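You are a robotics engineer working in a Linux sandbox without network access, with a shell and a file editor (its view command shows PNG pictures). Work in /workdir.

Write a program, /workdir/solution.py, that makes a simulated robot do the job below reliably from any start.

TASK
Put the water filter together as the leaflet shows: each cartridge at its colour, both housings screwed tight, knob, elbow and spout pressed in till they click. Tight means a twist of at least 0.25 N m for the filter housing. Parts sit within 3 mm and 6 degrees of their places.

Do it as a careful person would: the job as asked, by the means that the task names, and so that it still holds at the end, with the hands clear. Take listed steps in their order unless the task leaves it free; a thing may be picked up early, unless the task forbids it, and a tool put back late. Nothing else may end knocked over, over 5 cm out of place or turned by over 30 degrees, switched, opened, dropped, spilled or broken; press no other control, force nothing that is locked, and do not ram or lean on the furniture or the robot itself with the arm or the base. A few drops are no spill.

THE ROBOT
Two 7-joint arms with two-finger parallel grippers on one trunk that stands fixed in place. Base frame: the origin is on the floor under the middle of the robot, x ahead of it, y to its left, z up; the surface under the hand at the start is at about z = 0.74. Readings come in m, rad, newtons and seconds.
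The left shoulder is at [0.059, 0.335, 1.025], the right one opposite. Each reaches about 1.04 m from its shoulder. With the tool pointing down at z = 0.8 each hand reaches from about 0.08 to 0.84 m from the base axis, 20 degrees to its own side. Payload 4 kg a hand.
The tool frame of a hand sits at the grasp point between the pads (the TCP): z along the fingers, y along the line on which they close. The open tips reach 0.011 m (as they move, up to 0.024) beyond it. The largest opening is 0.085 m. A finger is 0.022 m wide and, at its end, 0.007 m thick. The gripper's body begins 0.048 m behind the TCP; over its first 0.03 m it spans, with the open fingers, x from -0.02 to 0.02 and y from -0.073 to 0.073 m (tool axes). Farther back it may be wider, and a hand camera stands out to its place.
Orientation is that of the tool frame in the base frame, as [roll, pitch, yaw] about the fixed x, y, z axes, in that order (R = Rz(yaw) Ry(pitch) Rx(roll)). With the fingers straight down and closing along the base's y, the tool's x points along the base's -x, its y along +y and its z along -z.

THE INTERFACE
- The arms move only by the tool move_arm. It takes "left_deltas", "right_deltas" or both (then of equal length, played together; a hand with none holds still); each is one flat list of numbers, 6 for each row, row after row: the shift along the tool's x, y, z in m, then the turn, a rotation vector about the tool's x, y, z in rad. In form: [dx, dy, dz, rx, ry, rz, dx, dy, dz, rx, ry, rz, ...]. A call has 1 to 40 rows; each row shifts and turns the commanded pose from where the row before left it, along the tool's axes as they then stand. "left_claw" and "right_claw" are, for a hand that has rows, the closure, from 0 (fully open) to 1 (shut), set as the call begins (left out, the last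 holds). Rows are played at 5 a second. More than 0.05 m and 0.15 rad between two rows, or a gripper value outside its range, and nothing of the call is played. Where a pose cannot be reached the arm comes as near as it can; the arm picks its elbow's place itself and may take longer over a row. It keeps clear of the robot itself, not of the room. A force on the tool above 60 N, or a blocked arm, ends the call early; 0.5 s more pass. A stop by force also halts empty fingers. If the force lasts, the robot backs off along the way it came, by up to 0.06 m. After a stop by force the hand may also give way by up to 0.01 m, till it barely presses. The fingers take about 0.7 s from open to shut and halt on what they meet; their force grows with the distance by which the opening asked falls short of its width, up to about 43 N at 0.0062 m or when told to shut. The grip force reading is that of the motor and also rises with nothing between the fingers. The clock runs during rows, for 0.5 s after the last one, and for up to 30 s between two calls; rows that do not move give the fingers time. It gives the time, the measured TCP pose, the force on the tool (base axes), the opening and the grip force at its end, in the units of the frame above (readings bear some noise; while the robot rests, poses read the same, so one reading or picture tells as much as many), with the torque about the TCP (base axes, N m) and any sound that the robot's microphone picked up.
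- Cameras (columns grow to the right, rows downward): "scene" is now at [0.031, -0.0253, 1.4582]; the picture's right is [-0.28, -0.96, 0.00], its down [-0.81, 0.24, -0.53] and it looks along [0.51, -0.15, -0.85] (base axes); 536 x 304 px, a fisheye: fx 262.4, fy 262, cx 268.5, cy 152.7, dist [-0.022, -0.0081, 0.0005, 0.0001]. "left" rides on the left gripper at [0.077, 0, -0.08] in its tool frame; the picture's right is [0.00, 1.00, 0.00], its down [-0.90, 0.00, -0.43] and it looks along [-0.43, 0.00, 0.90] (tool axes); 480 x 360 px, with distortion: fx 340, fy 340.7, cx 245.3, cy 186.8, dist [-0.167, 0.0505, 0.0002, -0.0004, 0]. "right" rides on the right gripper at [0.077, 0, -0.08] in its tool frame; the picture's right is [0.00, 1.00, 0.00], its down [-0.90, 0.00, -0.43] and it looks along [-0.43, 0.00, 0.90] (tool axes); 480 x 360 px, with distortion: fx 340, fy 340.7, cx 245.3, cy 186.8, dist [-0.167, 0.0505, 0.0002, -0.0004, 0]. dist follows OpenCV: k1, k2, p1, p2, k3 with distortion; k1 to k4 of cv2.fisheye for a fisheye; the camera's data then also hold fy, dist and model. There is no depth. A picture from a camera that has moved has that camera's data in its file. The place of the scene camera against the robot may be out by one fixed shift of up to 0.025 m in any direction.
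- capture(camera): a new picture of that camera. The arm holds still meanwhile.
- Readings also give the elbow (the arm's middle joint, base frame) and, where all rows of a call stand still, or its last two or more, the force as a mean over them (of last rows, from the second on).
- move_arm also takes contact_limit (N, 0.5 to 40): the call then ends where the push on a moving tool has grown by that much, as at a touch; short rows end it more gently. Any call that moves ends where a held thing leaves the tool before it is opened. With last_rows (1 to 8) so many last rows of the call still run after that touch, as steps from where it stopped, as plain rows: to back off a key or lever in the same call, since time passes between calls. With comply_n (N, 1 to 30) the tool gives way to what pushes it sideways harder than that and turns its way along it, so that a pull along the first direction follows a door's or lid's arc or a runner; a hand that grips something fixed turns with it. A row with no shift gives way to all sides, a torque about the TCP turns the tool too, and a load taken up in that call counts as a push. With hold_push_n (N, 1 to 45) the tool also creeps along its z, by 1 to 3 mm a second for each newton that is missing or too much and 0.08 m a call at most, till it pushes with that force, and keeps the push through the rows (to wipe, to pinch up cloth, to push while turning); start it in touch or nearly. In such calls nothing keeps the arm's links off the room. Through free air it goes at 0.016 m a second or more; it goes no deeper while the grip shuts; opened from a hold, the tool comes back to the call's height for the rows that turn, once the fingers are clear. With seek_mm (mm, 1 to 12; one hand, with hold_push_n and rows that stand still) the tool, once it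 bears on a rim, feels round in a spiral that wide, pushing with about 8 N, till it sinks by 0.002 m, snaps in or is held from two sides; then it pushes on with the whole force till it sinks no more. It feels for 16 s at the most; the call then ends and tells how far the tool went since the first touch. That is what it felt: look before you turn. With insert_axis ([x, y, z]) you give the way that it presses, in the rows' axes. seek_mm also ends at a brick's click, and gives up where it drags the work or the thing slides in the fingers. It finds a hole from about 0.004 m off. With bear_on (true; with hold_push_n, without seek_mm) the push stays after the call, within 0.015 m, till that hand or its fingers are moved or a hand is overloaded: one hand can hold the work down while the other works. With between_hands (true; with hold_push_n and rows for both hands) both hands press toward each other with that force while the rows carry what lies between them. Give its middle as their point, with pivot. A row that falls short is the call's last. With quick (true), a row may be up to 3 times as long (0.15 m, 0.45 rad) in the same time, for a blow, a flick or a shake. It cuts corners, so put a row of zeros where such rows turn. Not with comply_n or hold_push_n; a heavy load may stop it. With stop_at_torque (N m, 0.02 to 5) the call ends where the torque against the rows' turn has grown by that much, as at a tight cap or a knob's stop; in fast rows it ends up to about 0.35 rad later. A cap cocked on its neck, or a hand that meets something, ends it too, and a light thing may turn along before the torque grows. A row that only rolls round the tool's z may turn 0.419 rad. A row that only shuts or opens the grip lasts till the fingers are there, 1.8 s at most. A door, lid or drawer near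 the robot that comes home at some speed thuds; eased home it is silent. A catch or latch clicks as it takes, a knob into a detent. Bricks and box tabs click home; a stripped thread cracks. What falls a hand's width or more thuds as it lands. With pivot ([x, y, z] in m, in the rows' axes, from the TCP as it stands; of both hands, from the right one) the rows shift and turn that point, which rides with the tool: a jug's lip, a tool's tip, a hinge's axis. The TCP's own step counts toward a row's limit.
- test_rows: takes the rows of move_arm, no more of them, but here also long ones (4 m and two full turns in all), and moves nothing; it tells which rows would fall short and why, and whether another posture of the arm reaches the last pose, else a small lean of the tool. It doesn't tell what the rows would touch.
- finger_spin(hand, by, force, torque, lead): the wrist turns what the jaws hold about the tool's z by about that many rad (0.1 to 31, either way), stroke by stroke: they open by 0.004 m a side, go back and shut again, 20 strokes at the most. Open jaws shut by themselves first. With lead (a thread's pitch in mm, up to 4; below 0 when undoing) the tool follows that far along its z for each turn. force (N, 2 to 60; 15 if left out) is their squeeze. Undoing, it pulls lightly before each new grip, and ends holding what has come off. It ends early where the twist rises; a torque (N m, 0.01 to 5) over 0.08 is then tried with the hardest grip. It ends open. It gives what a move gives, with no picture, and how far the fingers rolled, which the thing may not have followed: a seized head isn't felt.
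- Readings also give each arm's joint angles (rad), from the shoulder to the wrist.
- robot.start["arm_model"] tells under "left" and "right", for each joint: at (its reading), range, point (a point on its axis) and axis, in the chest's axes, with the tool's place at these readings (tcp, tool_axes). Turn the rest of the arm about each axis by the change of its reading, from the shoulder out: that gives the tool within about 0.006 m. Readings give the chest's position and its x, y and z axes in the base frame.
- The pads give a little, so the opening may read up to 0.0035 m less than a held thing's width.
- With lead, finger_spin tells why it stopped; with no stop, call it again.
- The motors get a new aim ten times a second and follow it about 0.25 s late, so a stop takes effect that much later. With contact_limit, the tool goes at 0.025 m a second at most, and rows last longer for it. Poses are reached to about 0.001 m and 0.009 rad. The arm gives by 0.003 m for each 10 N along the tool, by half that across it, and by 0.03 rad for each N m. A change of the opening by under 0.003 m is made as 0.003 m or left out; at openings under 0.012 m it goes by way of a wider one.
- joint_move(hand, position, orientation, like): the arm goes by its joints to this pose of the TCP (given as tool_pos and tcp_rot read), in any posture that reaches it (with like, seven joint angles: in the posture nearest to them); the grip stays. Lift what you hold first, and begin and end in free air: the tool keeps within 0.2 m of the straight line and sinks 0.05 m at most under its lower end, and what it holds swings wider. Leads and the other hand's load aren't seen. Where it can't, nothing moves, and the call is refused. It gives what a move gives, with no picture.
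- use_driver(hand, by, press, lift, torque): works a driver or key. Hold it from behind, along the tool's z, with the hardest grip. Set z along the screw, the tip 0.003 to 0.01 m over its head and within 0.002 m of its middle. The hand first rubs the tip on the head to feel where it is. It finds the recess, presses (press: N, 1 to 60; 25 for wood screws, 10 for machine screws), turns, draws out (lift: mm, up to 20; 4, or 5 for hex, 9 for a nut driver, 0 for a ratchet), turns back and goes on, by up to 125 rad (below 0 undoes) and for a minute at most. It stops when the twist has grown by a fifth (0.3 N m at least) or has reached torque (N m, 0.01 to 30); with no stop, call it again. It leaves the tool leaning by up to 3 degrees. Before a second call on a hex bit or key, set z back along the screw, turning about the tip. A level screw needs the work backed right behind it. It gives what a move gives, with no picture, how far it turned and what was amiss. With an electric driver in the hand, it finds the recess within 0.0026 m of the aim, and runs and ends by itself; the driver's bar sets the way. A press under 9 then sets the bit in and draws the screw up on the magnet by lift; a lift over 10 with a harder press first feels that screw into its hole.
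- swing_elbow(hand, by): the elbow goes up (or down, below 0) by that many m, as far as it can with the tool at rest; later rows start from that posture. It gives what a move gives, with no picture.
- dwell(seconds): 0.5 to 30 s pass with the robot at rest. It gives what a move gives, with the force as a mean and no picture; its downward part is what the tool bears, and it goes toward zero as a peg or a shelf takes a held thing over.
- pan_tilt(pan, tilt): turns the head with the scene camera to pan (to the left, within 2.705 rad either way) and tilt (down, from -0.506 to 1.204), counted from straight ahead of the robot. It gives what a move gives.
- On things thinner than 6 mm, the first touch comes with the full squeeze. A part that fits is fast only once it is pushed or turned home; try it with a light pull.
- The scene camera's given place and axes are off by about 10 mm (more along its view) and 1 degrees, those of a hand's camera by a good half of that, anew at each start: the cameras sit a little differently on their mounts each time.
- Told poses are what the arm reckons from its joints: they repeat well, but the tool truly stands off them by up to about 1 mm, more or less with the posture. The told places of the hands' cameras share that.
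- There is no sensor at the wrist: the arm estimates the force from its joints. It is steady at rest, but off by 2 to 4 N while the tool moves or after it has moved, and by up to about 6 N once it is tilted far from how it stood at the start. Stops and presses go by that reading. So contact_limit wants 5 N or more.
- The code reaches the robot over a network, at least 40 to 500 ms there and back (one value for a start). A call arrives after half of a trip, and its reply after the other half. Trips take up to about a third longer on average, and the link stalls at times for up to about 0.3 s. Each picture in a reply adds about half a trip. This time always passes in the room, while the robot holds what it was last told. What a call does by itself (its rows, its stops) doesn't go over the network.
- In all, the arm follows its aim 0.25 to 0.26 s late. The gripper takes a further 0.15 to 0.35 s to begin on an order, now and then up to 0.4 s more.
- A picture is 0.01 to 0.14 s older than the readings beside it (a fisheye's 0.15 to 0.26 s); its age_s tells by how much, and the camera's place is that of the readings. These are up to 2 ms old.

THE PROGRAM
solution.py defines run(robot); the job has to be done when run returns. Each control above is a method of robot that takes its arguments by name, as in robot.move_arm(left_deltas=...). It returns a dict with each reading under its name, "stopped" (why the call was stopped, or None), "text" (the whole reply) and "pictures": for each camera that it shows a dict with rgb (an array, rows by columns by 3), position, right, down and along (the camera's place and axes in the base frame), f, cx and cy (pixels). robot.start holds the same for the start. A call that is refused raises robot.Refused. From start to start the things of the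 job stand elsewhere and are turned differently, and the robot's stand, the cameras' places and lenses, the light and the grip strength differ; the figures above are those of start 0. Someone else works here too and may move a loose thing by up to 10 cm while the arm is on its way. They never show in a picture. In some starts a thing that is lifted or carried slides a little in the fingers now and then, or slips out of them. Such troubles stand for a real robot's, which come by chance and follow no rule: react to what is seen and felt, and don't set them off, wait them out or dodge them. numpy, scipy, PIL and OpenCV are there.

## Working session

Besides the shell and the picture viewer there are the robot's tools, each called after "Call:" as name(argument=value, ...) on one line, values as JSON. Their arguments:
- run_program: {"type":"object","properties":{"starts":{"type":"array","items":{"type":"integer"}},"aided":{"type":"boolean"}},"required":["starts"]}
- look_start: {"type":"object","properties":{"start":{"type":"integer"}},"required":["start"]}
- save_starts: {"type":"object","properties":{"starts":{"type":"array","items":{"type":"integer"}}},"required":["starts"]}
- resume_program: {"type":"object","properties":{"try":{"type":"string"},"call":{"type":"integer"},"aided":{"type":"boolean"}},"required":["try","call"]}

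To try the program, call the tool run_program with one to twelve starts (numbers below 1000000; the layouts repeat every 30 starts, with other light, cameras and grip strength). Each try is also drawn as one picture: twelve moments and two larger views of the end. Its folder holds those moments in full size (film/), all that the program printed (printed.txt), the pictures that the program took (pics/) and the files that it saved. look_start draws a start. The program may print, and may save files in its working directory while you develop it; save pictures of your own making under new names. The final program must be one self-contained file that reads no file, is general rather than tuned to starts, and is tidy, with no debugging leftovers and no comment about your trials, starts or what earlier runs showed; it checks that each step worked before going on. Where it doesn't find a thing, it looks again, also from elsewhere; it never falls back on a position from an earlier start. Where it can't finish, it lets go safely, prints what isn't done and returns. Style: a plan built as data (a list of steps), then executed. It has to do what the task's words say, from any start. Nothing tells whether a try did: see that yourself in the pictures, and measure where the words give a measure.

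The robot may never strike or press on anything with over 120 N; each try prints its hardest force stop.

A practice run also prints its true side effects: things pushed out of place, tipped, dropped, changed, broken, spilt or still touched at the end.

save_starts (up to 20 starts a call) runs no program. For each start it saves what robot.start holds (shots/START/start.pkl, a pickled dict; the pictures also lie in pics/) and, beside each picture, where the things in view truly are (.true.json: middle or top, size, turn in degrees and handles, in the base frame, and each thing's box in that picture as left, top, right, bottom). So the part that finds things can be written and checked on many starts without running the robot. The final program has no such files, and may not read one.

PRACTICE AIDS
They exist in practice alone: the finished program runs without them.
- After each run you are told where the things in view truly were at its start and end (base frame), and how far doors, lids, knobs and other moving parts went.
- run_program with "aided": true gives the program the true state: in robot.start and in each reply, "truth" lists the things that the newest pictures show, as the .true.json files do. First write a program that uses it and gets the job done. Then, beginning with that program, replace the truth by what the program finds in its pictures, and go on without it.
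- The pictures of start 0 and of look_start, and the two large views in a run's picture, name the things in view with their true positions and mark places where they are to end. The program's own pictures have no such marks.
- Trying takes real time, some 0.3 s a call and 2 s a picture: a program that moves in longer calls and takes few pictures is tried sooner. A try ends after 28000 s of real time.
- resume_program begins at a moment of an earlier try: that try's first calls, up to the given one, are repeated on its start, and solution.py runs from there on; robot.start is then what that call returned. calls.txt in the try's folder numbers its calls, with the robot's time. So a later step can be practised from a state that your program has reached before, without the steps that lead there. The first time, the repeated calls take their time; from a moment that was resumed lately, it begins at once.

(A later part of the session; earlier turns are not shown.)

```bash
cd /workdir; cat src/55_search* src/57_scene*
```

```text
# ---------------------------------------------------------------- finding things in pictures

class Evidence:
    """Some views, without the parts of them that the hands and known things take up."""

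    def __init__(self, views, known):
        self.views = views
        self.covered = [view.fingers | view.cover(known) if known else view.fingers for view in views]

    def probe(self, centres, points_from, colours, radii, slack, unseen=0.25):
        """How well the points round each centre have their colours, from 0 to 1, in the views that show them."""
        total = count = None
        for view, covered in zip(self.views, self.covered):
            rows = np.flatnonzero(view.camera.inside(view.project(centres), -60 if unseen < 0.4 else -2000))
            points = points_from(view, rows)
            if total is None:
                total, count = (np.full((len(centres), points.shape[1]), v) for v in (unseen, 1.0))
            pixels = view.project(points)
            x, y = np.moveaxis(np.clip(np.rint(pixels), 0, np.array(covered.shape[::-1]) - 1).astype(int), -1, 0)
            scale = view.camera.focal[0] / np.linalg.norm(centres[rows] - view.eye, axis=1)[:, None]
            lack = (0.8 * radii * scale - view.maps[colours, y, x]) / ((0.6 * radii + slack) * scale + 1)
            shown = view.camera.inside(pixels) & ~covered[y, x]
            total[rows] += shown * np.clip(1 - lack, 0, 1)
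            count[rows] += shown
        return total / count

    def agreement(self, kind, T, slack, borders=True):
        """How well each pose of a thing agrees with the pictures, from 0 to 1."""
        centres, colours = place(T, kind.heart), kind.probes[:, 4].astype(int)
        fits = self.probe(centres, lambda view, rows: apply(T[rows], kind.probes[:, :3]), colours, kind.probes[:, 3],
                          slack, 0.45 if kind.flat else 0.25)
        score = np.mean([fits[:, colours == c].mean(axis=1) for c in set(colours)], axis=0)
        if not (borders and kind.drawn):
            return score
        back = inverse(T)
        sharp = self.probe(centres, lambda view, rows: apply(T[rows], kind.shape.contour(place(back[rows], view.eye))),
                           BORDER, 0.0, slack / 2)
        return np.sqrt(score * sharp.mean(axis=1))


def distinct(points, score, gap, most):
    """The numbers of the best scored points that keep a gap between them."""
    order, out = np.argsort(-score)[:3000], []
    while len(order) and len(out) < most:
        out.append(order[0])
        order = order[np.linalg.norm(points[order] - points[order[0]], axis=1) > gap]
    return np.array(out)


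def any_turns(count, chance):
    return about(2, chance.uniform(-np.pi, np.pi, count))


def guesses(kind, evidence, low, high, chance, count=4000):
    """Poses that put some part of a thing where the pictures show its colour, so many for each of its colours."""
    out = []
    for colour in np.unique(kind.probes[:, 4]).astype(int):
        probes = kind.probes[kind.probes[:, 4] == colour]
        spots = chance.uniform(low, high, (int(np.clip(np.prod(high - low) / 0.008 ** 3, 20000, 100000)), 3))
        fit = evidence.probe(spots, lambda view, rows: spots[rows, None], colour, probes[:, 3].mean(), 0.004)[:, 0]
        best = distinct(spots, fit, 0.006, 200)
        odds = np.exp(10 * fit[best])
        spots = spots[chance.choice(best, count, p=odds / odds.sum())]
        lean = np.zeros(count) if kind.flat else chance.choice([0, 1, 1, 1, *chance.uniform(0, 2, 4)], count)
        R = any_turns(count, chance) @ about(0, lean * np.pi / 2) @ any_turns(count, chance)
        out.append(pose(R, spots - (R @ probes[chance.integers(len(probes), size=count), :3, None])[..., 0]))
    return np.concatenate(out)


def clearance(kind, T, ground):
    """How far a thing hovers over the ground at each pose; below zero where it sinks in."""
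    return (ground.distance(apply(T, kind.bearing[:, :3]), 0.035) - kind.bearing[:, 3]).min(axis=-1)


def search(kind, evidence, T, ground, chance, most=5, slack=0.0015):
    """Breeds guessed poses into the few that agree best with the pictures and rest on the ground; flat things, beside it."""
    size = np.linalg.norm(kind.probes[:, :3] - kind.heart, axis=1).max() + 0.005

    def rated(T, loose):
        gap = clearance(kind, T, ground) if ground else 0.0
        return evidence.agreement(kind, T, loose) - 15 * np.maximum((-gap if kind.flat else np.abs(gap)) - loose, 0)

    if kind.flat:
        T[:, 2, 3] = TABLE_HEIGHT
    T = T[np.argsort(-evidence.agreement(kind, T, 0.008, False))[:1500]]
    score = rated(T, 0.008)
    for step, keep in zip(np.geomspace(0.008, 0.0008, 18), np.geomspace(80, most, 18).astype(int)):
        marks = np.c_[place(T, kind.heart), 0.015 * T[:, :3, 2], (0 if kind.round else 0.015) * T[:, :3, 0]]
        T = np.repeat(T[distinct(marks, score, 0.01, keep)][:, None], 200 // keep + 3, axis=1)
        change = chance.normal(size=T.shape[:2] + (6,)) * step * chance.uniform(0.2, 1.2, T.shape[:2] + (1,))
        change *= (chance.random(change.shape) < 0.6) * ([1, 1, 0, 0, 0, 1] if kind.flat else 1)
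        change[:, -1, 3:] *= 1 if kind.flat else 2 * size / step
        change[:, 0] = 0
        R = rotation(change[..., 3:] / size) @ T[..., :3, :3]
        T = pose(R, place(T, kind.heart) + change[..., :3] - R @ kind.heart)
        score = rated(T.reshape(-1, 4, 4), max(step, slack)).reshape(T.shape[:2])
        T, score = T[np.arange(len(T)), score.argmax(axis=1)], score.max(axis=1)
    order = np.argsort(-score)
    return T[order], score[order]


ADRIFT, RESTING = (0.004, 0.004, 0.004, 0.15, 0.15, 0.15), (0.004, 0.004, 0.0002, 0.002, 0.002, 0.15)
SLIDING, HELD = (0.002, 0.002, 1e-6, 1e-6, 1e-6, 0.01), (0.003, 0.0015, 0.003, 0.04, 0.1, 0.06)
LYING, STANDING = (0.002, 0.002, 0.0008, 0.04, 0.04, 0.06), (0.002, 0.002, 0.0008, 0.004, 0.004, 0.06)
SEATED = 0.002, 0.002, 0.003, 0.03, 0.03, 0.15
NEAR, FAR = (5, 4, 3, 2, 2), (12, 9, 6, 4, 3, 2)


class Fit:
    """A pose fitted to the edges in some views; spread tells how far it may shift and turn about the axes.

    Its share is that of the edges which were found in all the views, its latest that in the last view.
    """

    def __init__(self, kind, T, views, others, spread, reaches=NEAR, axes=None):
        self.T, self.share, self.found, self.latest = T, 0.0, 0.0, 0.0
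        pivot = pose(axes, place(T, kind.middle))
        rest, x = inverse(pivot) @ T, np.zeros(6)

        def residuals(x):
            moved = nudged(pivot, x) @ rest
            return np.concatenate([match.residuals(moved) for match in matches])

        for reach in reaches:
            matches = [Match(view, kind.shape, nudged(pivot, x) @ rest, others, reach) for view in views]
            if sum(len(match.sure) for match in matches) < 8:
                return
            x = least_squares(residuals, np.concatenate([match.weights for match in matches]), x, spread, reach / 2)
        hits = np.concatenate([match.sure for match in matches]) * (np.abs(residuals(x)) < 1.2)
        trust = np.concatenate([match.trust for match in matches])
        self.T, self.share, self.found = nudged(pivot, x) @ rest, hits @ trust / trust.sum(), hits.sum()
        last = len(hits) - len(matches[-1].sure)
        self.latest = (hits[last:].sum() + 3 * self.share) / (len(hits) - last + 3)


def follow(kind, T, views, others, spread, chance, axes=None):
    """The best of the fits from a pose and from those poses round it that agree best with the views."""
    pivot = pose(axes, place(T, kind.middle))
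    guess = nudged(pivot, chance.normal(size=(1500, 6)) * spread) @ inverse(pivot) @ T
    score = Evidence(views, []).agreement(kind, guess, 0.0015)
    starts = [(T, FAR)] + [(t, NEAR) for t in (T, *guess[np.argsort(-score)[:2]])]
    return max((Fit(kind, t, views, others, spread, reaches, axes) for t, reaches in starts),
               key=lambda fit: fit.share - 0.025 * np.linalg.norm(difference(pivot, fit.T @ inverse(T) @ pivot) / spread))


def calibrate(views, base, board, reaches):
    """Fits the cameras' mounts, the base and the board to the edges of these two."""
    cameras = list({id(view.camera): view.camera for view in views}.values())
    x = np.r_[np.zeros(6), np.ravel([difference(np.eye(4), camera.correction) for camera in cameras])]
    spread = np.r_[np.tile([0.02, 0.02, 0.05], 2), np.tile([0.006] * 3 + [0.01] * 3, len(cameras))]

    def poses(x):
        mounts = {id(camera): nudged(np.eye(4), step) for camera, step in zip(cameras, x[6:].reshape(-1, 6))}
        return nudged(base, [*x[:2], 0, 0, 0, x[2]]), nudged(board, [*x[3:5], 0, 0, 0, x[5]]), mounts

    def residuals(x):
        *things, mounts = poses(x)
        return np.concatenate([match.residuals(things[k], match.view.told @ mounts[id(match.view.camera)])
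                               for k, match in matches])

    for reach in reaches:
        at_base, at_board, _ = poses(x)
        matches = [(0, Match(view, BASE.shape, at_base, BOARD.shape.at(at_board), reach)) for view in views]
        matches += [(1, Match(view, BOARD.shape, at_board, BASE.shape.at(at_base), reach)) for view in views]
        x = least_squares(residuals, np.concatenate([match.weights for _, match in matches]), x, spread, reach / 2)
        for camera in cameras:
            camera.correction = poses(x)[2][id(camera)]
    found = np.concatenate([match.sure for _, match in matches]) * (np.abs(residuals(x)) < 1.0)
    return *poses(x)[:2], found.mean()


# ---------------------------------------------------------------- what is known of the scene

class Body:
    """One thing, with its pose once it has been found."""

    def __init__(self, kind):
        self.kind, self.T, self.fast = kind, None, False
        self.last_seen = self.rest = None
        self.hunted = False

    @property
    def middle(self):
        return place(self.T, self.kind.middle)

    def lose(self):
        if self.T is not None:
            self.T, self.last_seen, self.hunted = None, self.middle, False

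    def solids(self):
        return [] if self.T is None else self.kind.shape.at(self.T)


def best_views(views, point, most=6):
    return sorted((view for view in views if view.shows(point)), key=lambda view: np.linalg.norm(view.eye - point))[:most]


class Scene:
    """The things on the table, and how they are found in views."""

    def __init__(self, chance):
        self.chance = chance
        self.base, self.board, self.leaflet, self.tray = map(Body, (copy(BASE), BOARD, LEAFLET, TRAY))
        self.parts = [Body(kind) for kind in (RESIN, SPOUT, SEAL, SEAL, PLEATED, HOUSING, HOUSING, KNOB, ELBOW,
                                              CENTRER, CENTRER)]

    def solids(self, *without):
        table = block((250, -1500, -200), (1500, 1500, 0), TABLE, 0, pose(p=TABLE_HEIGHT * UP))
        bodies = [self.base, self.board, self.leaflet, self.tray] + self.parts
        return table + [item for body in bodies if body not in without for item in body.solids()]

    def join(self, part, seat):
        """Makes a part one with the base."""
        self.parts.remove(part)
        self.base.kind.shape = Solids(self.base.kind.shape.items + part.kind.shape.at(seat))

    def on_base(self, part):
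        return np.all(np.abs(place(inverse(self.base.T), part.middle) - mm(0, 0, 140)) < mm(135, 50, 100))

    def move_base(self, T):
        """Puts the base at this pose, with what lies on it."""
        for part in [part for part in self.parts if part.T is not None and self.on_base(part)]:
            part.T = T @ inverse(self.base.T) @ part.T
        self.base.T = T

    def find_base(self, views):
        """Searches the views for the base, round where it was."""
        guess = nudged(self.base.T, self.chance.normal(size=(6000, 6)) * mm(60, 60, 0, 0, 0, 300))
        guess = pose(frame(UP, guess[:, :3, 0]), guess[:, :3, 3])
        fit = max((Fit(self.base.kind, T, views, self.solids(self.base, self.tray), np.multiply(SLIDING, 5), (9, 6, 4, 3, 2))
                   for T in search(BASE, Evidence(views, []), guess, None, self.chance)[0]), key=lambda fit: fit.share)
        if fit.share > 0.45:
            self.move_base(fit.T)
        return fit.share > 0.45

    def track_base(self, views, point):
        """Follows the base, which may slide on its board; a point of it matters most.

        The arms reckon their places a little differently, so the base is put where the first view has it, and the
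        other views are set right by what they show of it. Returns the views that show it.
        """
        base, others, shown = self.base, self.solids(self.base, self.tray), []
        level = pose(frame(UP, base.T[:3, 0]), np.r_[base.T[:2, 3], TABLE_HEIGHT])
        for view in views:
            fit = follow(base.kind, level, [view], others, SLIDING, self.chance)
            if fit.share < 0.6:
                wider = follow(base.kind, level, [view], others, np.multiply(SLIDING, 5), self.chance)
                fit = wider if wider.share > fit.share + 0.1 else fit
            if fit.share > (0.45 if fit.found > 150 else 0.65) and fit.found > 20:
                T = self.anchor(view, fit.T, point)
                if shown:
                    view.told = base.T @ inverse(T) @ view.told
                else:
                    self.move_base(T)
                shown.append(view)
        return shown

    def anchor(self, view, T, point):
        """The base's pose that best fits what a view shows of it round this point."""
        items, piece = self.base.kind.shape.items, copy(self.base.kind)
        gaps = np.array([Solids([item]).distance(point[None], 1.0)[0] for item in items])
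        for radius in gaps.min() + mm(80, 35):
            piece.shape, piece.middle = Solids(compress(items, gaps < radius)), point
            others = self.solids(self.base, self.tray) + list(compress(self.base.kind.shape.at(T), gaps >= radius))
            fit = Fit(piece, T, [view], others, (0.001,) * 3 + (0.002,) * 3, (3, 2, 2))
            T = fit.T if fit.found > 20 else T
        return T

    def track(self, part, views, spread, axes=None, elsewhere=()):
        """Follows a part that is expected within spread of where it was, or elsewhere; tells how well it fits, if at all."""
        others = self.solids(part, self.tray)
        fit = max((follow(part.kind, T, views, others, spread, self.chance, axes) for T in (part.T, *elsewhere)),
                  key=lambda fit: fit.share)
        if fit.share < 0.5:
            wider = follow(part.kind, part.T, views, others, np.multiply(spread, 3), self.chance, axes)
            fit = wider if wider.share > fit.share + 0.1 else fit
        if fit.share < 0.3 or fit.latest < 0.2:
            return 0.0
        part.T = fit.T
        return fit.share

    def find_station(self, views):
        """Finds the base and the board under it, and with them the errors of the cameras' mounts."""
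        evidence = Evidence(views, [])
        guess = guesses(BASE, evidence, mm(300, -550, 780), mm(1000, 550, 800), self.chance)
        for T in search(BASE, evidence, guess, None, self.chance, slack=0.008)[0][:3]:
            for view in views:
                view.camera.correction = np.eye(4)
            base, board, share = calibrate(views, T, T, (16, 14, 12, 10, 8, 6, 4, 3, 2, 2))
            if share > 0.6:
                self.base.T, self.board.T = base, board
                return True
        return False

    def keep_out(self):
        """The space over the board, into which nothing that stands beside it can reach."""
        return Solids(block((-300, -160, -100), (300, 120, 300), WOOD, 0, self.board.T))

    def find_leaflet(self, views):
        """Looks for the leaflet's print behind the board."""
        guess = nudged(self.board.T @ pose(p=mm(0, 160, 0)), self.chance.normal(size=(5000, 6)) * mm(40, 25, 0, 0, 0, 60))
        T, score = search(LEAFLET, Evidence(views, self.board.solids()), guess, self.keep_out(), self.chance)
        self.leaflet.T, self.leaflet.score = T[0], score[0]
        return score[0] > 0.25

    def find_tray(self, views):
        """Looks for the tray of cloth beside either end of the board."""
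        spots = self.chance.uniform(mm(415, -250, 0), mm(600, 250, 0), (6000, 3))
        spots[::2, 0] *= -1
        guess = self.board.T @ pose(about(2, self.chance.normal(size=len(spots)) * 0.1), spots)
        T, score = search(TRAY, Evidence(views, self.board.solids() + self.leaflet.solids()), guess, self.keep_out(), self.chance)
        fits = [Fit(TRAY, t, views, self.solids(self.tray), (0.02, 0.02, 1e-4, 1e-4, 1e-4, 0.1), (14, 10, 7, 5, 3, 2))
                for t in T]
        self.tray.T = max(fits, key=lambda fit: fit.found * (clearance(TRAY, fit.T, self.keep_out()) > 0)).T
        self.tray.score = score[0]

    def resting(self, kind, low, high, ground):
        """Poses of a part that lies or stands anywhere in a region; one with a stem stands only in a stand or a port."""
        x, y = np.meshgrid(*(np.arange(a, b, 0.006) for a, b in zip(low[:2], high[:2])))
        eye = (low + high) / 2 + 30 * UP
        rays = unit(np.c_[x.ravel(), y.ravel(), np.full(x.size, TABLE_HEIGHT)] - eye)
        spots = eye + rays * ground.cast(eye, rays)[0].clip(0, 31)[:, None]
        R = any_turns(len(spots), self.chance) @ about(0, self.chance.choice([-0.5, 0.5], len(spots)) * np.pi)
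        lying = pose(R, spots + kind.shape.size[:, 0].max() * UP - R @ kind.middle)
        if kind.stem:
            spots = np.repeat(np.r_[apply(self.board.T, mm(*((*xy, 14) for xy in STANDS))),
                                    apply(self.base.T, mm((*INLET, 46), (*OUTLET, 46)))], 200, axis=0)
        return np.r_[lying, pose(any_turns(len(spots), self.chance), spots)]

    def fit(self, part, T, views):
        """Fits a part freely, and then, if it seems to stand upright, standing on what is under it."""
        kind, others = part.kind, self.solids(part, self.tray)
        fit = max((Fit(kind, T, views, others, ADRIFT, reaches) for reaches in (NEAR, FAR)), key=lambda fit: fit.share)
        if kind.stem or abs(fit.T[2, 2]) < 0.97 and kind is not KNOB:
            return fit
        R = frame(np.sign(fit.T[2, 2]) * UP, fit.T[:3, 0])
        T = pose(R, place(fit.T, kind.middle) - R @ kind.middle + 0.006 * UP)
        ground = Solids(others)
        for _ in range(3):
            T = shifted(T, -clearance(kind, T, ground) * UP)
        level = Fit(kind, T, views, others, RESTING, (3, 2, 2))
        return level if level.share > 0.85 * fit.share else fit

    def find_all(self, parts, views):
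        """Searches the views for some parts; those that show most clearly come first, and explain what they hide."""
        for least, part in product((0.45, 0.3, 0.2), parts):
            if part.T is None:
                self.find(part, views, least)

    def find(self, part, views, least, near=None):
        """Searches the views for a part, on and round the board or near a point; tells whether it rates at least so well."""
        kind = part.kind
        corners = apply(self.board.T, mm(*oblong(450, 330, 0))) if near is None else near + mm((130,) * 3, (-130,) * 3)
        low, high = np.r_[corners.min(axis=0)[:2], TABLE_HEIGHT], np.r_[corners.max(axis=0)[:2], TABLE_HEIGHT + 0.11]
        known = [body for body in self.parts + [self.leaflet] if body is not part]
        evidence = Evidence(views, self.base.solids()[1:] + [item for body in known for item in body.solids()])
        ground = Solids(self.solids(part, self.tray))
        guess = np.r_[guesses(kind, evidence, low, high, self.chance), self.resting(kind, low, high, ground)]
        found, score = search(kind, evidence, guess, ground, self.chance)
        best, rating = None, 0.0
        for T in found[score > score[0] - 0.2]:
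            showing = best_views(views, place(T, kind.heart))
            turned = nudged(T, (0, 0, 0, np.pi, 0, 0), kind.middle if kind is not HOUSING else kind.heart)
            for fit in (self.fit(part, t, showing) for t in ([T, turned] if kind.round else [T])):
                amiss = max(abs(clearance(kind, fit.T, ground)) - 0.003, 0)
                merit = fit.share * evidence.agreement(kind, fit.T[None], 0.002)[0] - 30 * amiss
                if merit > rating:
                    best, rating = fit, merit
        part.rating = rating
        if rating > least:
            part.T = best.T
            if kind in (SEAL, CENTRER, KNOB) and part.T[2, 2] < 0:
                part.T = nudged(part.T, (0, 0, 0, np.pi, 0, 0), kind.middle)
        return rating > least
```

```bash
cd /workdir; cat src/60_motion* src/62_grips*
```

```text
# ---------------------------------------------------------------- motion

SWIVELS = (0.0, 0.45, 0.9)
TRUNK = post(0, 0, 0, 1200, 200, BLACK) + post(0, 0, 1200, 1580, 130, BLACK)


class Mishap(Exception):
    """Something did not go as planned; the step has to be taken up anew."""


class NoWay(Mishap):
    """A hand finds no way to where it should go, and has not moved."""


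class Moved(Mishap):
    """A part has been seen clearly, but in another place than the plan was made for."""


def tool_pose(reading, side):
    return pose(Rotation.from_euler("xyz", reading[side + "_tcp_rot"]).as_matrix(), reading[side + "_tool_pos"])


class Hand:
    """One arm with its gripper and camera.

    While it holds a part, grip is the tool's pose in that part's frame with the jaws' widths.
    Its refuge is a free pose that it can return to along a straight line.
    """

    def __init__(self, robot, side, readings):
        start = robot.start
        self.robot, self.side, self.readings = robot, side, readings
        self.arm = Arm(start["arm_model"][side], pose(np.transpose(start["chest axes"]), start["chest position"]))
        self.outward = np.sign(self.arm.shoulder[1])
        self.camera = Camera(start["pictures"][side])
        self.mount = inverse(self.T) @ View(self.camera, start["pictures"][side]).told
        self.part = self.grip = self.refuge = None
        self.opening, self.clicks = FULL_OPENING, 0

    @property
    def T(self):
        return tool_pose(self.readings, self.side)

    @property
    def q(self):
        return np.array(self.readings[self.side + "_joint angles"])

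    @property
    def width(self):
        return float(np.clip(self.readings[self.side + "_gripper_width"], 0.0, FULL_OPENING))

    @property
    def force(self):
        return np.array(self.readings[self.side + "_wrist_force"])

    @property
    def torque(self):
        return np.array(self.readings[self.side + "_ft_torque"])

    def solids(self):
        """The hand and its arm, as something that hides things and stands in the other arm's way."""
        _, elbow, wrist = self.arm.forward(self.q)
        links = rod(1000 * self.arm.shoulder, 1000 * elbow, 55, BLACK) + rod(1000 * elbow, 1000 * wrist, 50, BLACK)
        return hand_solids(self.T, self.width) + links

    def balls(self):
        """Balls, in the tool's frame, that fill the hand and what it holds."""
        own = hand_balls(self.width)
        return own if self.part is None else np.r_[own, carried(inverse(self.grip.T), self.part.kind.balls)]

    def faces(self, point):
        """Whether a point lies near enough before the camera to be measured."""
        p = place(inverse(self.T @ self.mount), point)
        return p[2] < 0.35 and self.camera.inside(self.camera.project(p), -60)

    # Planning.

    def gaps(self, T, elbow, wrist, balls, obstacles):
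        """The room round each of the hand's balls and along the arm, for a stack of postures."""
        along = np.array([0.0, 0.2, 0.4, 0.6, 0.8, 1.0])[:, None]
        links = elbow[..., None, :] + along * (wrist - elbow)[..., None, :]
        small = balls[:, 3] < 0.015
        return np.concatenate([obstacles.distance(apply(T, balls[small, :3]), 0.05) - balls[small, 3],
                               obstacles.distance(apply(T, balls[~small, :3])) - balls[~small, 3] - 0.003,
                               obstacles.distance(links) - 0.06], axis=-1)

    def postures(self, paths):
        """For straight paths of tool poses (n, k, 4, 4): the cost of the best posture, its joints, elbow and wrist."""
        q, elbow, wrist, spare = (np.array(a) for a in zip(*(self.arm.sketch(paths, self.outward * swivel)
                                                             for swivel in SWIVELS)))
        margin = np.minimum(self.arm.margin(q), np.abs(q[..., 5]) - 0.1).min(axis=-1)
        spare, jump = spare.min(axis=-1), np.abs(np.diff(q, axis=-2, prepend=q[..., :1, :])).max(axis=(-1, -2))
        cost = (np.maximum(0.6 - margin, 0) + 15 * np.maximum(0.04 - spare, 0) + 0.1 * jump
                + 0.04 * np.abs(q[..., 0, :] - self.q).max(axis=-1) + 0.1 * np.abs(np.array(SWIVELS) - 0.4)[:, None])
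        cost[(margin < 0.15) | (spare < 0.008) | (jump > 1.2)] = np.inf
        pick = cost.argmin(axis=0), np.arange(len(paths))
        return cost[pick], q[pick], elbow[pick], wrist[pick]

    def rate(self, path, balls, obstacles, room=0.0007):
        """A cost for each of n paths, given as a list of stacks (n, 4, 4); endless where one cannot be followed."""
        paths, balls = np.stack(path, axis=1), balls[np.argsort(balls[:, 3])]
        cost, _, elbow, wrist = self.postures(paths)
        usable, fine = np.flatnonzero(np.isfinite(cost)), np.sum(balls[:, 3] < 0.004)
        for chunk in np.array_split(usable, len(usable) // 150 + 1):
            gaps = self.gaps(paths[chunk], elbow[chunk], wrist[chunk], balls, obstacles).min(axis=1)
            crowding = np.sum(np.maximum(1 - (gaps - room) / (0.007 + max(room, 0)), 0) ** 2, axis=1)
            cost[chunk] += np.where(gaps.min(axis=1, initial=1.0) > room, 0.25 * np.sqrt(crowding), np.inf)
            cost[chunk] += 3 * np.maximum(1 - gaps[:, fine:].min(axis=1) / 0.01, 0) ** 2
            cost[chunk] += 25 * (0.04 - gaps[:, -6:].min(axis=1))
        return cost

    def route(self, goal, obstacles, chance):
        """Joint angles to pass on a way to the goal, found by growing a tree from either end.

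        The way keeps clear of each group of obstacles, and comes close to one only where an end is close to it.
        """
        balls = self.balls()

        def room(q):
            return np.transpose([self.gaps(*self.arm.forward(q), balls, group).min(axis=-1) for group in obstacles])

        def free(a, b):
            q = np.linspace(a, b, int(np.linalg.norm((b - a) * [6, 6, 5, 5, 3, 3, 1]) / 0.1) + 3)
            from_ends = np.linalg.norm(q[:, None] - ends, axis=2, keepdims=True)
            needed = np.minimum(0.022, (end_room - 0.003 + 0.04 * from_ends).min(axis=1))
            return all(np.all(room(q[k::6]) > needed[k::6]) for k in (2, 5, 0, 3, 1, 4) if k < len(q))

        def sprout(q, towards):
            """A posture near q: with the tool higher up, or on the way to another one."""
            if chance.random() < 0.6:
                T = self.arm.forward(q)[0]
                step = chance.normal(size=3) * 0.025 + chance.uniform(0, 0.15) * UP
                return self.arm.solve(backed(shifted(T, step), chance.uniform(-0.03, 0.06)), q)
            q = q + chance.random(7) * chance.random() * (towards - q)
            return q + chance.normal(size=7) * chance.uniform(0.03, 0.3) * [0.5, 0.5, 0.5, 0.7, 1, 1, 1]

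        ends = np.array([self.q, goal])
        end_room = room(ends)
        trees = [[[q]] for q in ends]
        way = list(ends) if free(*ends) else None
        for turn in range(600):
            if way:
                break
            own, other = trees[turn % 2], trees[1 - turn % 2]
            stem = own[chance.integers(len(own))]
            aim = sprout(stem[-1], ends[1 - turn % 2])
            if aim is None or self.arm.margin(aim) < 0.1 or self.arm.sketch(self.arm.forward(aim)[0])[3] < 0.01:
                continue
            if free(stem[-1], aim):
                own.append(stem + [aim])
                nearest = sorted(other, key=lambda branch: np.linalg.norm(branch[-1] - aim))[:2]
                way = next(((own[-1] + branch[::-1])[::1 if turn % 2 == 0 else -1]
                            for branch in (other[0], *nearest) if free(aim, branch[-1])), None)
        if not way:
            raise NoWay(f"no free way for the {self.side} hand")
        legs = []
        while len(way) > 1:
            way = way[next(k for k in range(len(way) - 1, 0, -1) if k == 1 or free(way[0], way[k])):]
            legs.append(way[0])
        return legs

    # Moving.

    def call(self, control, **arguments):
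        reply = getattr(self.robot, control)(**arguments)
        self.readings.update(reply)
        part, click = self.part, "snap" in str(reply.get("heard"))
        self.clicks += click
        if part:
            part.T, part.fast = self.T @ inverse(self.grip.T), part.fast or click
            if self.width < self.grip.width - 0.0045:
                self.part = None
                part.lose()
                raise Mishap(f"the {part.kind.name} slipped out of the fingers")
        return reply

    def rows(self, rows, **options):
        return self.call("move_arm", **{self.side + "_deltas": np.ravel(rows).tolist()}, **options)

    def swing(self, q, splits=4):
        """Goes straight through the joints' space, in legs that keep the tool near a straight line."""
        tools = self.arm.forward(np.linspace(self.q, q, 11))[0]
        track, T = tools[:, :3, 3], tools[-1]
        bow = np.linalg.norm(track - np.linspace(track[0], track[-1], 11), axis=1).max()
        if bow < 0.12 and track[:, 2].min() > min(track[0, 2], track[-1, 2]) - 0.03 or not splits:
            try:
                reply = self.call("joint_move", hand=self.side, position=T[:3, 3].tolist(), like=list(map(float, q)),
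                                  orientation=Rotation.from_matrix(T[:3, :3]).as_euler("xyz").tolist())
            except self.robot.Refused:
                reply = None if splits else self.play(tools[1:], 0.03)
            if reply and reply["stopped"]:
                raise Mishap(f"the {self.side} arm was stopped: {reply['stopped']}")
            if reply:
                return
        self.swing((self.q + q) / 2, splits - 1)
        self.swing(q, splits - 1)

    def play(self, poses, step, turn=0.14, **options):
        """Moves the tool through these poses along straight lines, in rows no longer than step and turn."""
        rows, A = [], self.T
        for B in poses:
            shift, spin = np.split(difference(A, B), 2)
            n = int(max(np.linalg.norm(shift) / step, np.linalg.norm(spin) / turn)) + 1
            rows += [np.r_[shift @ rotation(spin * k / n) / n, spin / n] for k in range(n)]
            A = B
        for first in range(0, len(rows), 40):
            reply = self.rows(rows[first:first + 40], **options)
            if reply["stopped"]:
                break
        return reply

    def slide(self, T, within=0.002, step=0.03):
        """Moves straight to a pose through free air, and makes up for what is missing."""
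        for _ in range(3):
            reply = self.play([T], step)
            if reply["stopped"]:
                raise Mishap(f"the {self.side} arm was stopped: {reply['stopped']}")
            error = np.linalg.norm(difference(self.T, T) * [1, 1, 1, 0.05, 0.05, 0.05])
            if error < within:
                return
        if error > 0.005:
            raise Mishap(f"the {self.side} hand fell short of its aim")

    def retreat(self):
        self.slide(self.refuge, within=0.004)

    def feel(self, *poses, step=0.005, force=8.0):
        """Moves through poses till something is touched; returns how far short of the last one that was."""
        self.play(poses, step, contact_limit=force)
        return np.linalg.norm(self.T[:3, 3] - poses[-1][:3, 3])

    def seek(self):
        """Feels round in a small spiral for the way down."""
        self.rows(np.zeros((6, 6)), hold_push_n=9.0, seek_mm=3.5, insert_axis=(-self.T[2, :3]).tolist())

    def push(self, most):
        """Presses straight down, ever harder, till something clicks, and eases off."""
        aim, rest, clicks = self.T, self.force, self.clicks
        for _ in range(20):
            load = self.force - rest
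            if self.clicks > clicks or load[2] > most:
                break
            shift = np.r_[0.0001 * load[:2], -0.0015]
            if self.rows(np.r_[shift @ aim[:3, :3], 0, 0, 0])["stopped"]:
                return
            aim = shifted(aim, shift)
        self.rows(np.r_[difference(aim, self.T)[:3], 0, 0, 0])

    def giving_way(self, rest):
        """The row that takes the level load off the tool which has come on since it read this force."""
        return np.r_[0.00013 * ((self.force - rest) * (1, 1, 0)) @ self.T[:3, :3], 0, 0, 0]

    def shut(self, width):
        """Grips something that should be this wide."""
        self.rows(np.zeros(6), **{self.side + "_claw": 1.0})
        if abs(self.width - width) > 0.004:
            raise Mishap(f"the {self.side} hand closed to {1000 * self.width:.0f} mm, not to {1000 * width:.0f} mm")

    def jaws(self, width):
        self.opening = width
        self.rows(np.zeros(6), **{self.side + "_claw": float(np.clip(1 - width / FULL_OPENING, 0, 1))})
# ---------------------------------------------------------------- ways to hold and to fit the parts

SPINS = pose(about(2, np.arange(24) * np.pi / 12))
Grip = namedtuple("Grip", "T width opening")

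# The pads, width apart and this deep from their tips, pinch the part at this height on its z or so far aside (mm).
# The tool leans from that z by each of the tilts (degrees), about the line on which the jaws close.
Hold = namedtuple("Hold", "width height depth tilts cost aside axes", defaults=(0.0, 0.0, np.eye(4)))


def room_in(solids, poses, balls):
    """The least room between some solids and a set of balls, for each pose of these."""
    return (solids.distance(apply(poses, balls[:, :3]), 0.06) - balls[:, 3]).min(axis=-1)


def can_grip(kind, T, width, opening):
    """For tool poses in a part's frame: whether the open hand gets there, and then only the pads touch the part."""
    pads_shut = pad_balls(width)
    fits = room_in(kind.shape, T, hand_balls(width)[len(pads_shut):]) > 0.002
    if opening > width:
        for pad in np.split(pads_shut, 2):
            fits &= np.abs(room_in(kind.shape, T, pad) - 0.0007) < 0.0018
        for back in (0.0, 0.012, 0.03):
            fits[fits] = room_in(kind.shape, backed(T[fits], back), hand_balls(opening)) > 0.003
    return fits


def foot_hidden(T):
    """A cost for a tool pose, in a part's frame, whose camera looks down along the part and misses its foot."""
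    return 3 * max(0.5 - angle_between(place(T, mm(*HAND_CAMERA)), UP), 0)


class Grips:
    """Tool poses in a part's frame: a row for each way to hold it and, if it is round, a column for each turn."""

    def __init__(self, kind, holds, gaps=(12, 5)):
        self.kind, rows = kind, []
        for hold, gap in product(holds, gaps):
            width, opening = mm(hold.width, hold.width + 2 * gap)
            tilts = np.radians(sorted({side * tilt for tilt in hold.tilts for side in (-1, 1)} - {-180}))
            R = about(1, tilts) @ about(0, np.pi)
            pinch = mm(0, hold.aside, hold.height) + 0.0053 * np.abs(np.sin(tilts))[:, None] * UP
            T = hold.axes @ SPINS @ pose(R, pinch - (fingertip(width) - hold.depth / 1000) * R[:, :, 2])[:, None]
            T = T if kind.round else T.reshape(-1, 1, 4, 4)
            rows += [(t, (width, opening), hold.cost + 0.3 * (gap < gaps[0]) + foot_hidden(t[0]))
                     for t in T[can_grip(kind, T[:, 0], width, opening)]]
        self.T, self.jaws, self.cost = map(np.array, zip(*rows))

    def one(self, row, column):
        return Grip(self.T[row, column], *self.jaws[row])

    def levelled(self, T):
        """The same grips, turned a little so that some close level on a part that lies at this pose."""
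        x, y, z = T[2, :3]
        out = copy(self)
        out.T = pose(about(2, wrapped(len(SPINS) * np.arctan2(y, x)) / len(SPINS) * (abs(z) < 0.9))) @ self.T
        return out

    def varied(self, T, chance, count=9000):
        """Less neat grips for a part that lies awkwardly: slid along the pads and turned about the pinch."""
        tools = T @ self.T
        rows, columns = chance.choice(np.argwhere((tools[..., 2, 2] < -0.3) & (np.abs(tools[..., 2, 1]) < 0.4)), count).T
        step = chance.uniform(-1, 1, (count, 6)) * (0.006, 0, 0.0025, 0.13, 0.5, 0.13)
        out = copy(self)
        out.T, out.jaws = nudged(self.T[rows, columns], step, 0.018 * UP)[:, None], self.jaws[rows]
        out.cost = self.cost[rows] + np.linalg.norm(step * (60, 0, 100, 3, 0.5, 3), axis=1)
        keep = np.zeros(count, bool)
        for jaws in np.unique(out.jaws, axis=0):
            same = np.all(out.jaws == jaws, axis=1)
            keep[same] = can_grip(self.kind, out.T[same, 0], *jaws)
        out.T, out.jaws, out.cost = out.T[keep], out.jaws[keep], out.cost[keep]
        return out


class Fitting:
    """How a kind of part goes to its seat; heights in mm above the seat.

    It meets a guide at each of its entries, counts as in once it has sunk so far, and is let go at rest by opening
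    the jaws by release. Where it clicks, the grip may push it with that force, and the fingertips press on its top.
    """

    def __init__(self, kind, holds, entries, sunk, rest=0, release=10, push=0, top=None, gaps=(12, 5), room=0.7):
        self.kind, self.holds, self.gaps, self.push, self.top = kind, holds, gaps, push, top
        self.entries, (self.sunk, self.rest, self.release, self.room) = mm(*entries), mm(sunk, rest, release, room)

    @cached_property
    def grips(self):
        return Grips(self.kind, self.holds, self.gaps)

    def way_in(self, tool):
        """The way of a tool that has this pose when its part is seated: down from above, and back."""
        resting = shifted(tool, self.rest * UP)
        return [shifted(tool, (self.entries[0] + 0.04) * UP), shifted(tool, self.entries[-1] * UP), resting,
                backed(resting, 0.03), backed(resting, 0.075)]

    def way_out(self, tool):
        """The way of a tool that grips a part at this pose: in along the fingers, and up."""
        return [backed(tool, 0.1), backed(tool, 0.035), tool, shifted(tool, max(self.entries[0] + 0.03, 0.09) * UP)]


def from_above(width, height, depth=5.7, steepest=40):
    return [Hold(width, height, depth, (tilt,), 0.012 * tilt) for tilt in range(0, steepest + 1, 10)]


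SIDEWAYS = 45, 60, 75, 90
CARTRIDGE_HOLDS = from_above(33.6, 66, 14) + [Hold(33.6, height, 13, SIDEWAYS) for height in (22, 42, 60)]
FITTINGS = {fitting.kind: fitting for fitting in (
    Fitting(SEAL, [Hold(6.5, 6.7, 5.7, (tilt,), 0.2 * tilt, side * 22.3) for tilt, side in product((0, 4, 8, 15), (-1, 1))],
            (14,), 19, rest=17.5, release=6.3, gaps=(7.5,), room=-3),
    Fitting(PLEATED, CARTRIDGE_HOLDS, (18,), 6),
    Fitting(RESIN, CARTRIDGE_HOLDS, (18,), 6),
    Fitting(CENTRER, from_above(41.8, 7, steepest=60), (10,), 7.5, top=7),
    Fitting(HOUSING, from_above(48.5, 90, 14) + [Hold(48.5, height, 16, SIDEWAYS) for height in (42, 62, 82)],
            (102, 10), 8.2, rest=6),
    Fitting(KNOB, from_above(24.8, 10) + [Hold(24.8, 5, 10, (45, 60, 90, 120, 150, 180), 0.3)], (13,), 6,
            push=26, top=18),
    Fitting(ELBOW, from_above(17.2, 23) + from_above(14.6, 36.5)
            + [Hold(17.2, 21.5, 5.5, (50, 60), 0.4), Hold(17.2, 11, 5.5, (80, 90, 100, 110, 120)),
               Hold(17.2, 10, 3.5, (80, 90, 100, 110, 120), 0.3), Hold(9.2, 1, 5.7, (135, 160, 180), 0.5),
               Hold(42.5, -4, 6, range(15, 180, 15), 0.3, axes=pose(about(1, -np.pi / 2), mm(0, 0, 21.25)))], (14,), 9,
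            top=42.5),
    Fitting(SPOUT, [Hold(7.8, 40, 7, (20, 30, 40, 50, 60, 75)), Hold(7.8, 65, 3.5, (60, 90, 120), 0.8),
                    Hold(7.8, 85, 8, (0, 15), 1.2)], (14,), 9, push=50))}


def rated(hand, tools, jaws, way, obstacles, steepest, room=0.0007):
    """Costs of tool poses (n, m, 4, 4) with the way that each stands for; jaws are each row's shut and open width."""
    tilt = angle_between(tools[..., :3, 2], -UP)
    cost, jaws = np.full(tilt.shape, np.inf), np.asarray(jaws)
    for shut, opened in np.unique(jaws, axis=0):
        chosen = np.all(jaws == (shut, opened), axis=1)[:, None] & (tilt < steepest)
        if chosen.any():
            cost[chosen] = hand.rate(way(tools[chosen]), np.r_[pad_balls(shut), hand_balls(opened)], obstacles, room)
    return cost + 0.35 * tilt ** 2


def cheapest(cost):
    return np.unravel_index(cost.argmin(), cost.shape)


class Planner:
    """Chooses hands and grips that bring a part of some kind to its seat, at once or from hand to hand."""

    def __init__(self, hands, fitting, seat):
        self.hands, self.fitting, self.seat, self.grips = hands, fitting, seat, fitting.grips
        self.seat_costs = {}

    def seating(self, hand, tools, widths, obstacles):
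        jaws = np.c_[widths, widths + self.fitting.release]
        return rated(hand, self.seat @ tools, jaws, self.fitting.way_in, obstacles, 1.65, self.fitting.room)

    def best_seating(self, hand, grip, obstacles):
        """The cost and the tool's pose for seating a part that is held with this grip."""
        tools = (SPINS if self.fitting.kind.round else SPINS[:1]) @ grip.T
        cost = self.seating(hand, tools[None], np.array([grip.width]), obstacles)[0]
        return cost.min(), self.seat @ tools[cost.argmin()]

    def row_costs(self, hand, obstacles):
        """What it costs this hand to seat the part with each row of the grips."""
        if hand not in self.seat_costs:
            self.seat_costs[hand] = self.seating(hand, self.grips.T, self.grips.jaws[:, 0], obstacles).min(axis=1)
        return self.seat_costs[hand]

    def best_taking(self, taker, held, obstacles):
        """The cost and the grip with which a hand takes over a part that is held like this, and seats it."""
        loose = held.width + self.fitting.release
        giver = Solids(hand_solids(held.T, held.width) + hand_solids(backed(held.T, 0.003), loose))
        costs = self.row_costs(taker, obstacles) + self.grips.cost + 1.5
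        best = np.inf, None
        for row in np.argsort(costs):
            if costs[row] >= best[0]:
                break
            tools, balls = self.grips.T[row], np.r_[tuple(map(hand_balls, self.grips.jaws[row]))]
            room = room_in(giver, np.array([backed(tools, back) for back in (0.0, 0.015, 0.04)]), balls).min(axis=0)
            cost = costs[row] + np.where(room > 0.0025, 100 * np.maximum(0.01 - room, 0), np.inf)
            if cost.min() < best[0]:
                best = cost.min(), self.grips.one(row, cost.argmin())
        return best

    def picking(self, hand, T, grips, obstacles):
        """What it costs this hand to pick a part up from this pose with each of the grips."""
        tools = T @ grips.T
        cost = rated(hand, tools, grips.jaws, self.fitting.way_out, obstacles, 1.1, 0.0)
        return cost + grips.cost[:, None] + 2 * tools[..., 2, 1] ** 2

    def best_pick(self, T, obstacles):
        """The cost, the hand and the grip of the best pick from this pose that leads to the seat."""
        grips = self.grips.levelled(T)
        picks = {hand: self.picking(hand, T, grips, obstacles) for hand in self.hands}
        best = np.inf, None, None
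        for hand, cost in picks.items():
            total = cost + self.row_costs(hand, obstacles)[:, None]
            if total.min() < best[0]:
                best = total.min(), hand, grips.one(*cheapest(total))
        for (hand, cost), taker in zip(picks.items(), self.hands[::-1]):
            for row in np.argsort(cost.min(axis=1))[:8]:
                if cost[row].min() + self.row_costs(taker, obstacles).min() + 1.5 >= best[0]:
                    break
                grip = grips.one(row, cost[row].argmin())
                total = cost[row].min() + self.best_taking(taker, grip, obstacles)[0]
                if total < best[0]:
                    best = total, hand, grip
        return best

    def any_pick(self, T, obstacles, chance):
        """The cost, the hand and the grip of a pick that at least gets the part out of where it lies."""
        best = np.inf, None, None
        for grips, hand in product((self.grips.levelled(T), self.grips.varied(T, chance)), self.hands):
            cost = self.picking(hand, T, grips, obstacles)
            if cost.min(initial=np.inf) < best[0]:
                best = cost.min(), hand, grips.one(*cheapest(cost))
        return best
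```

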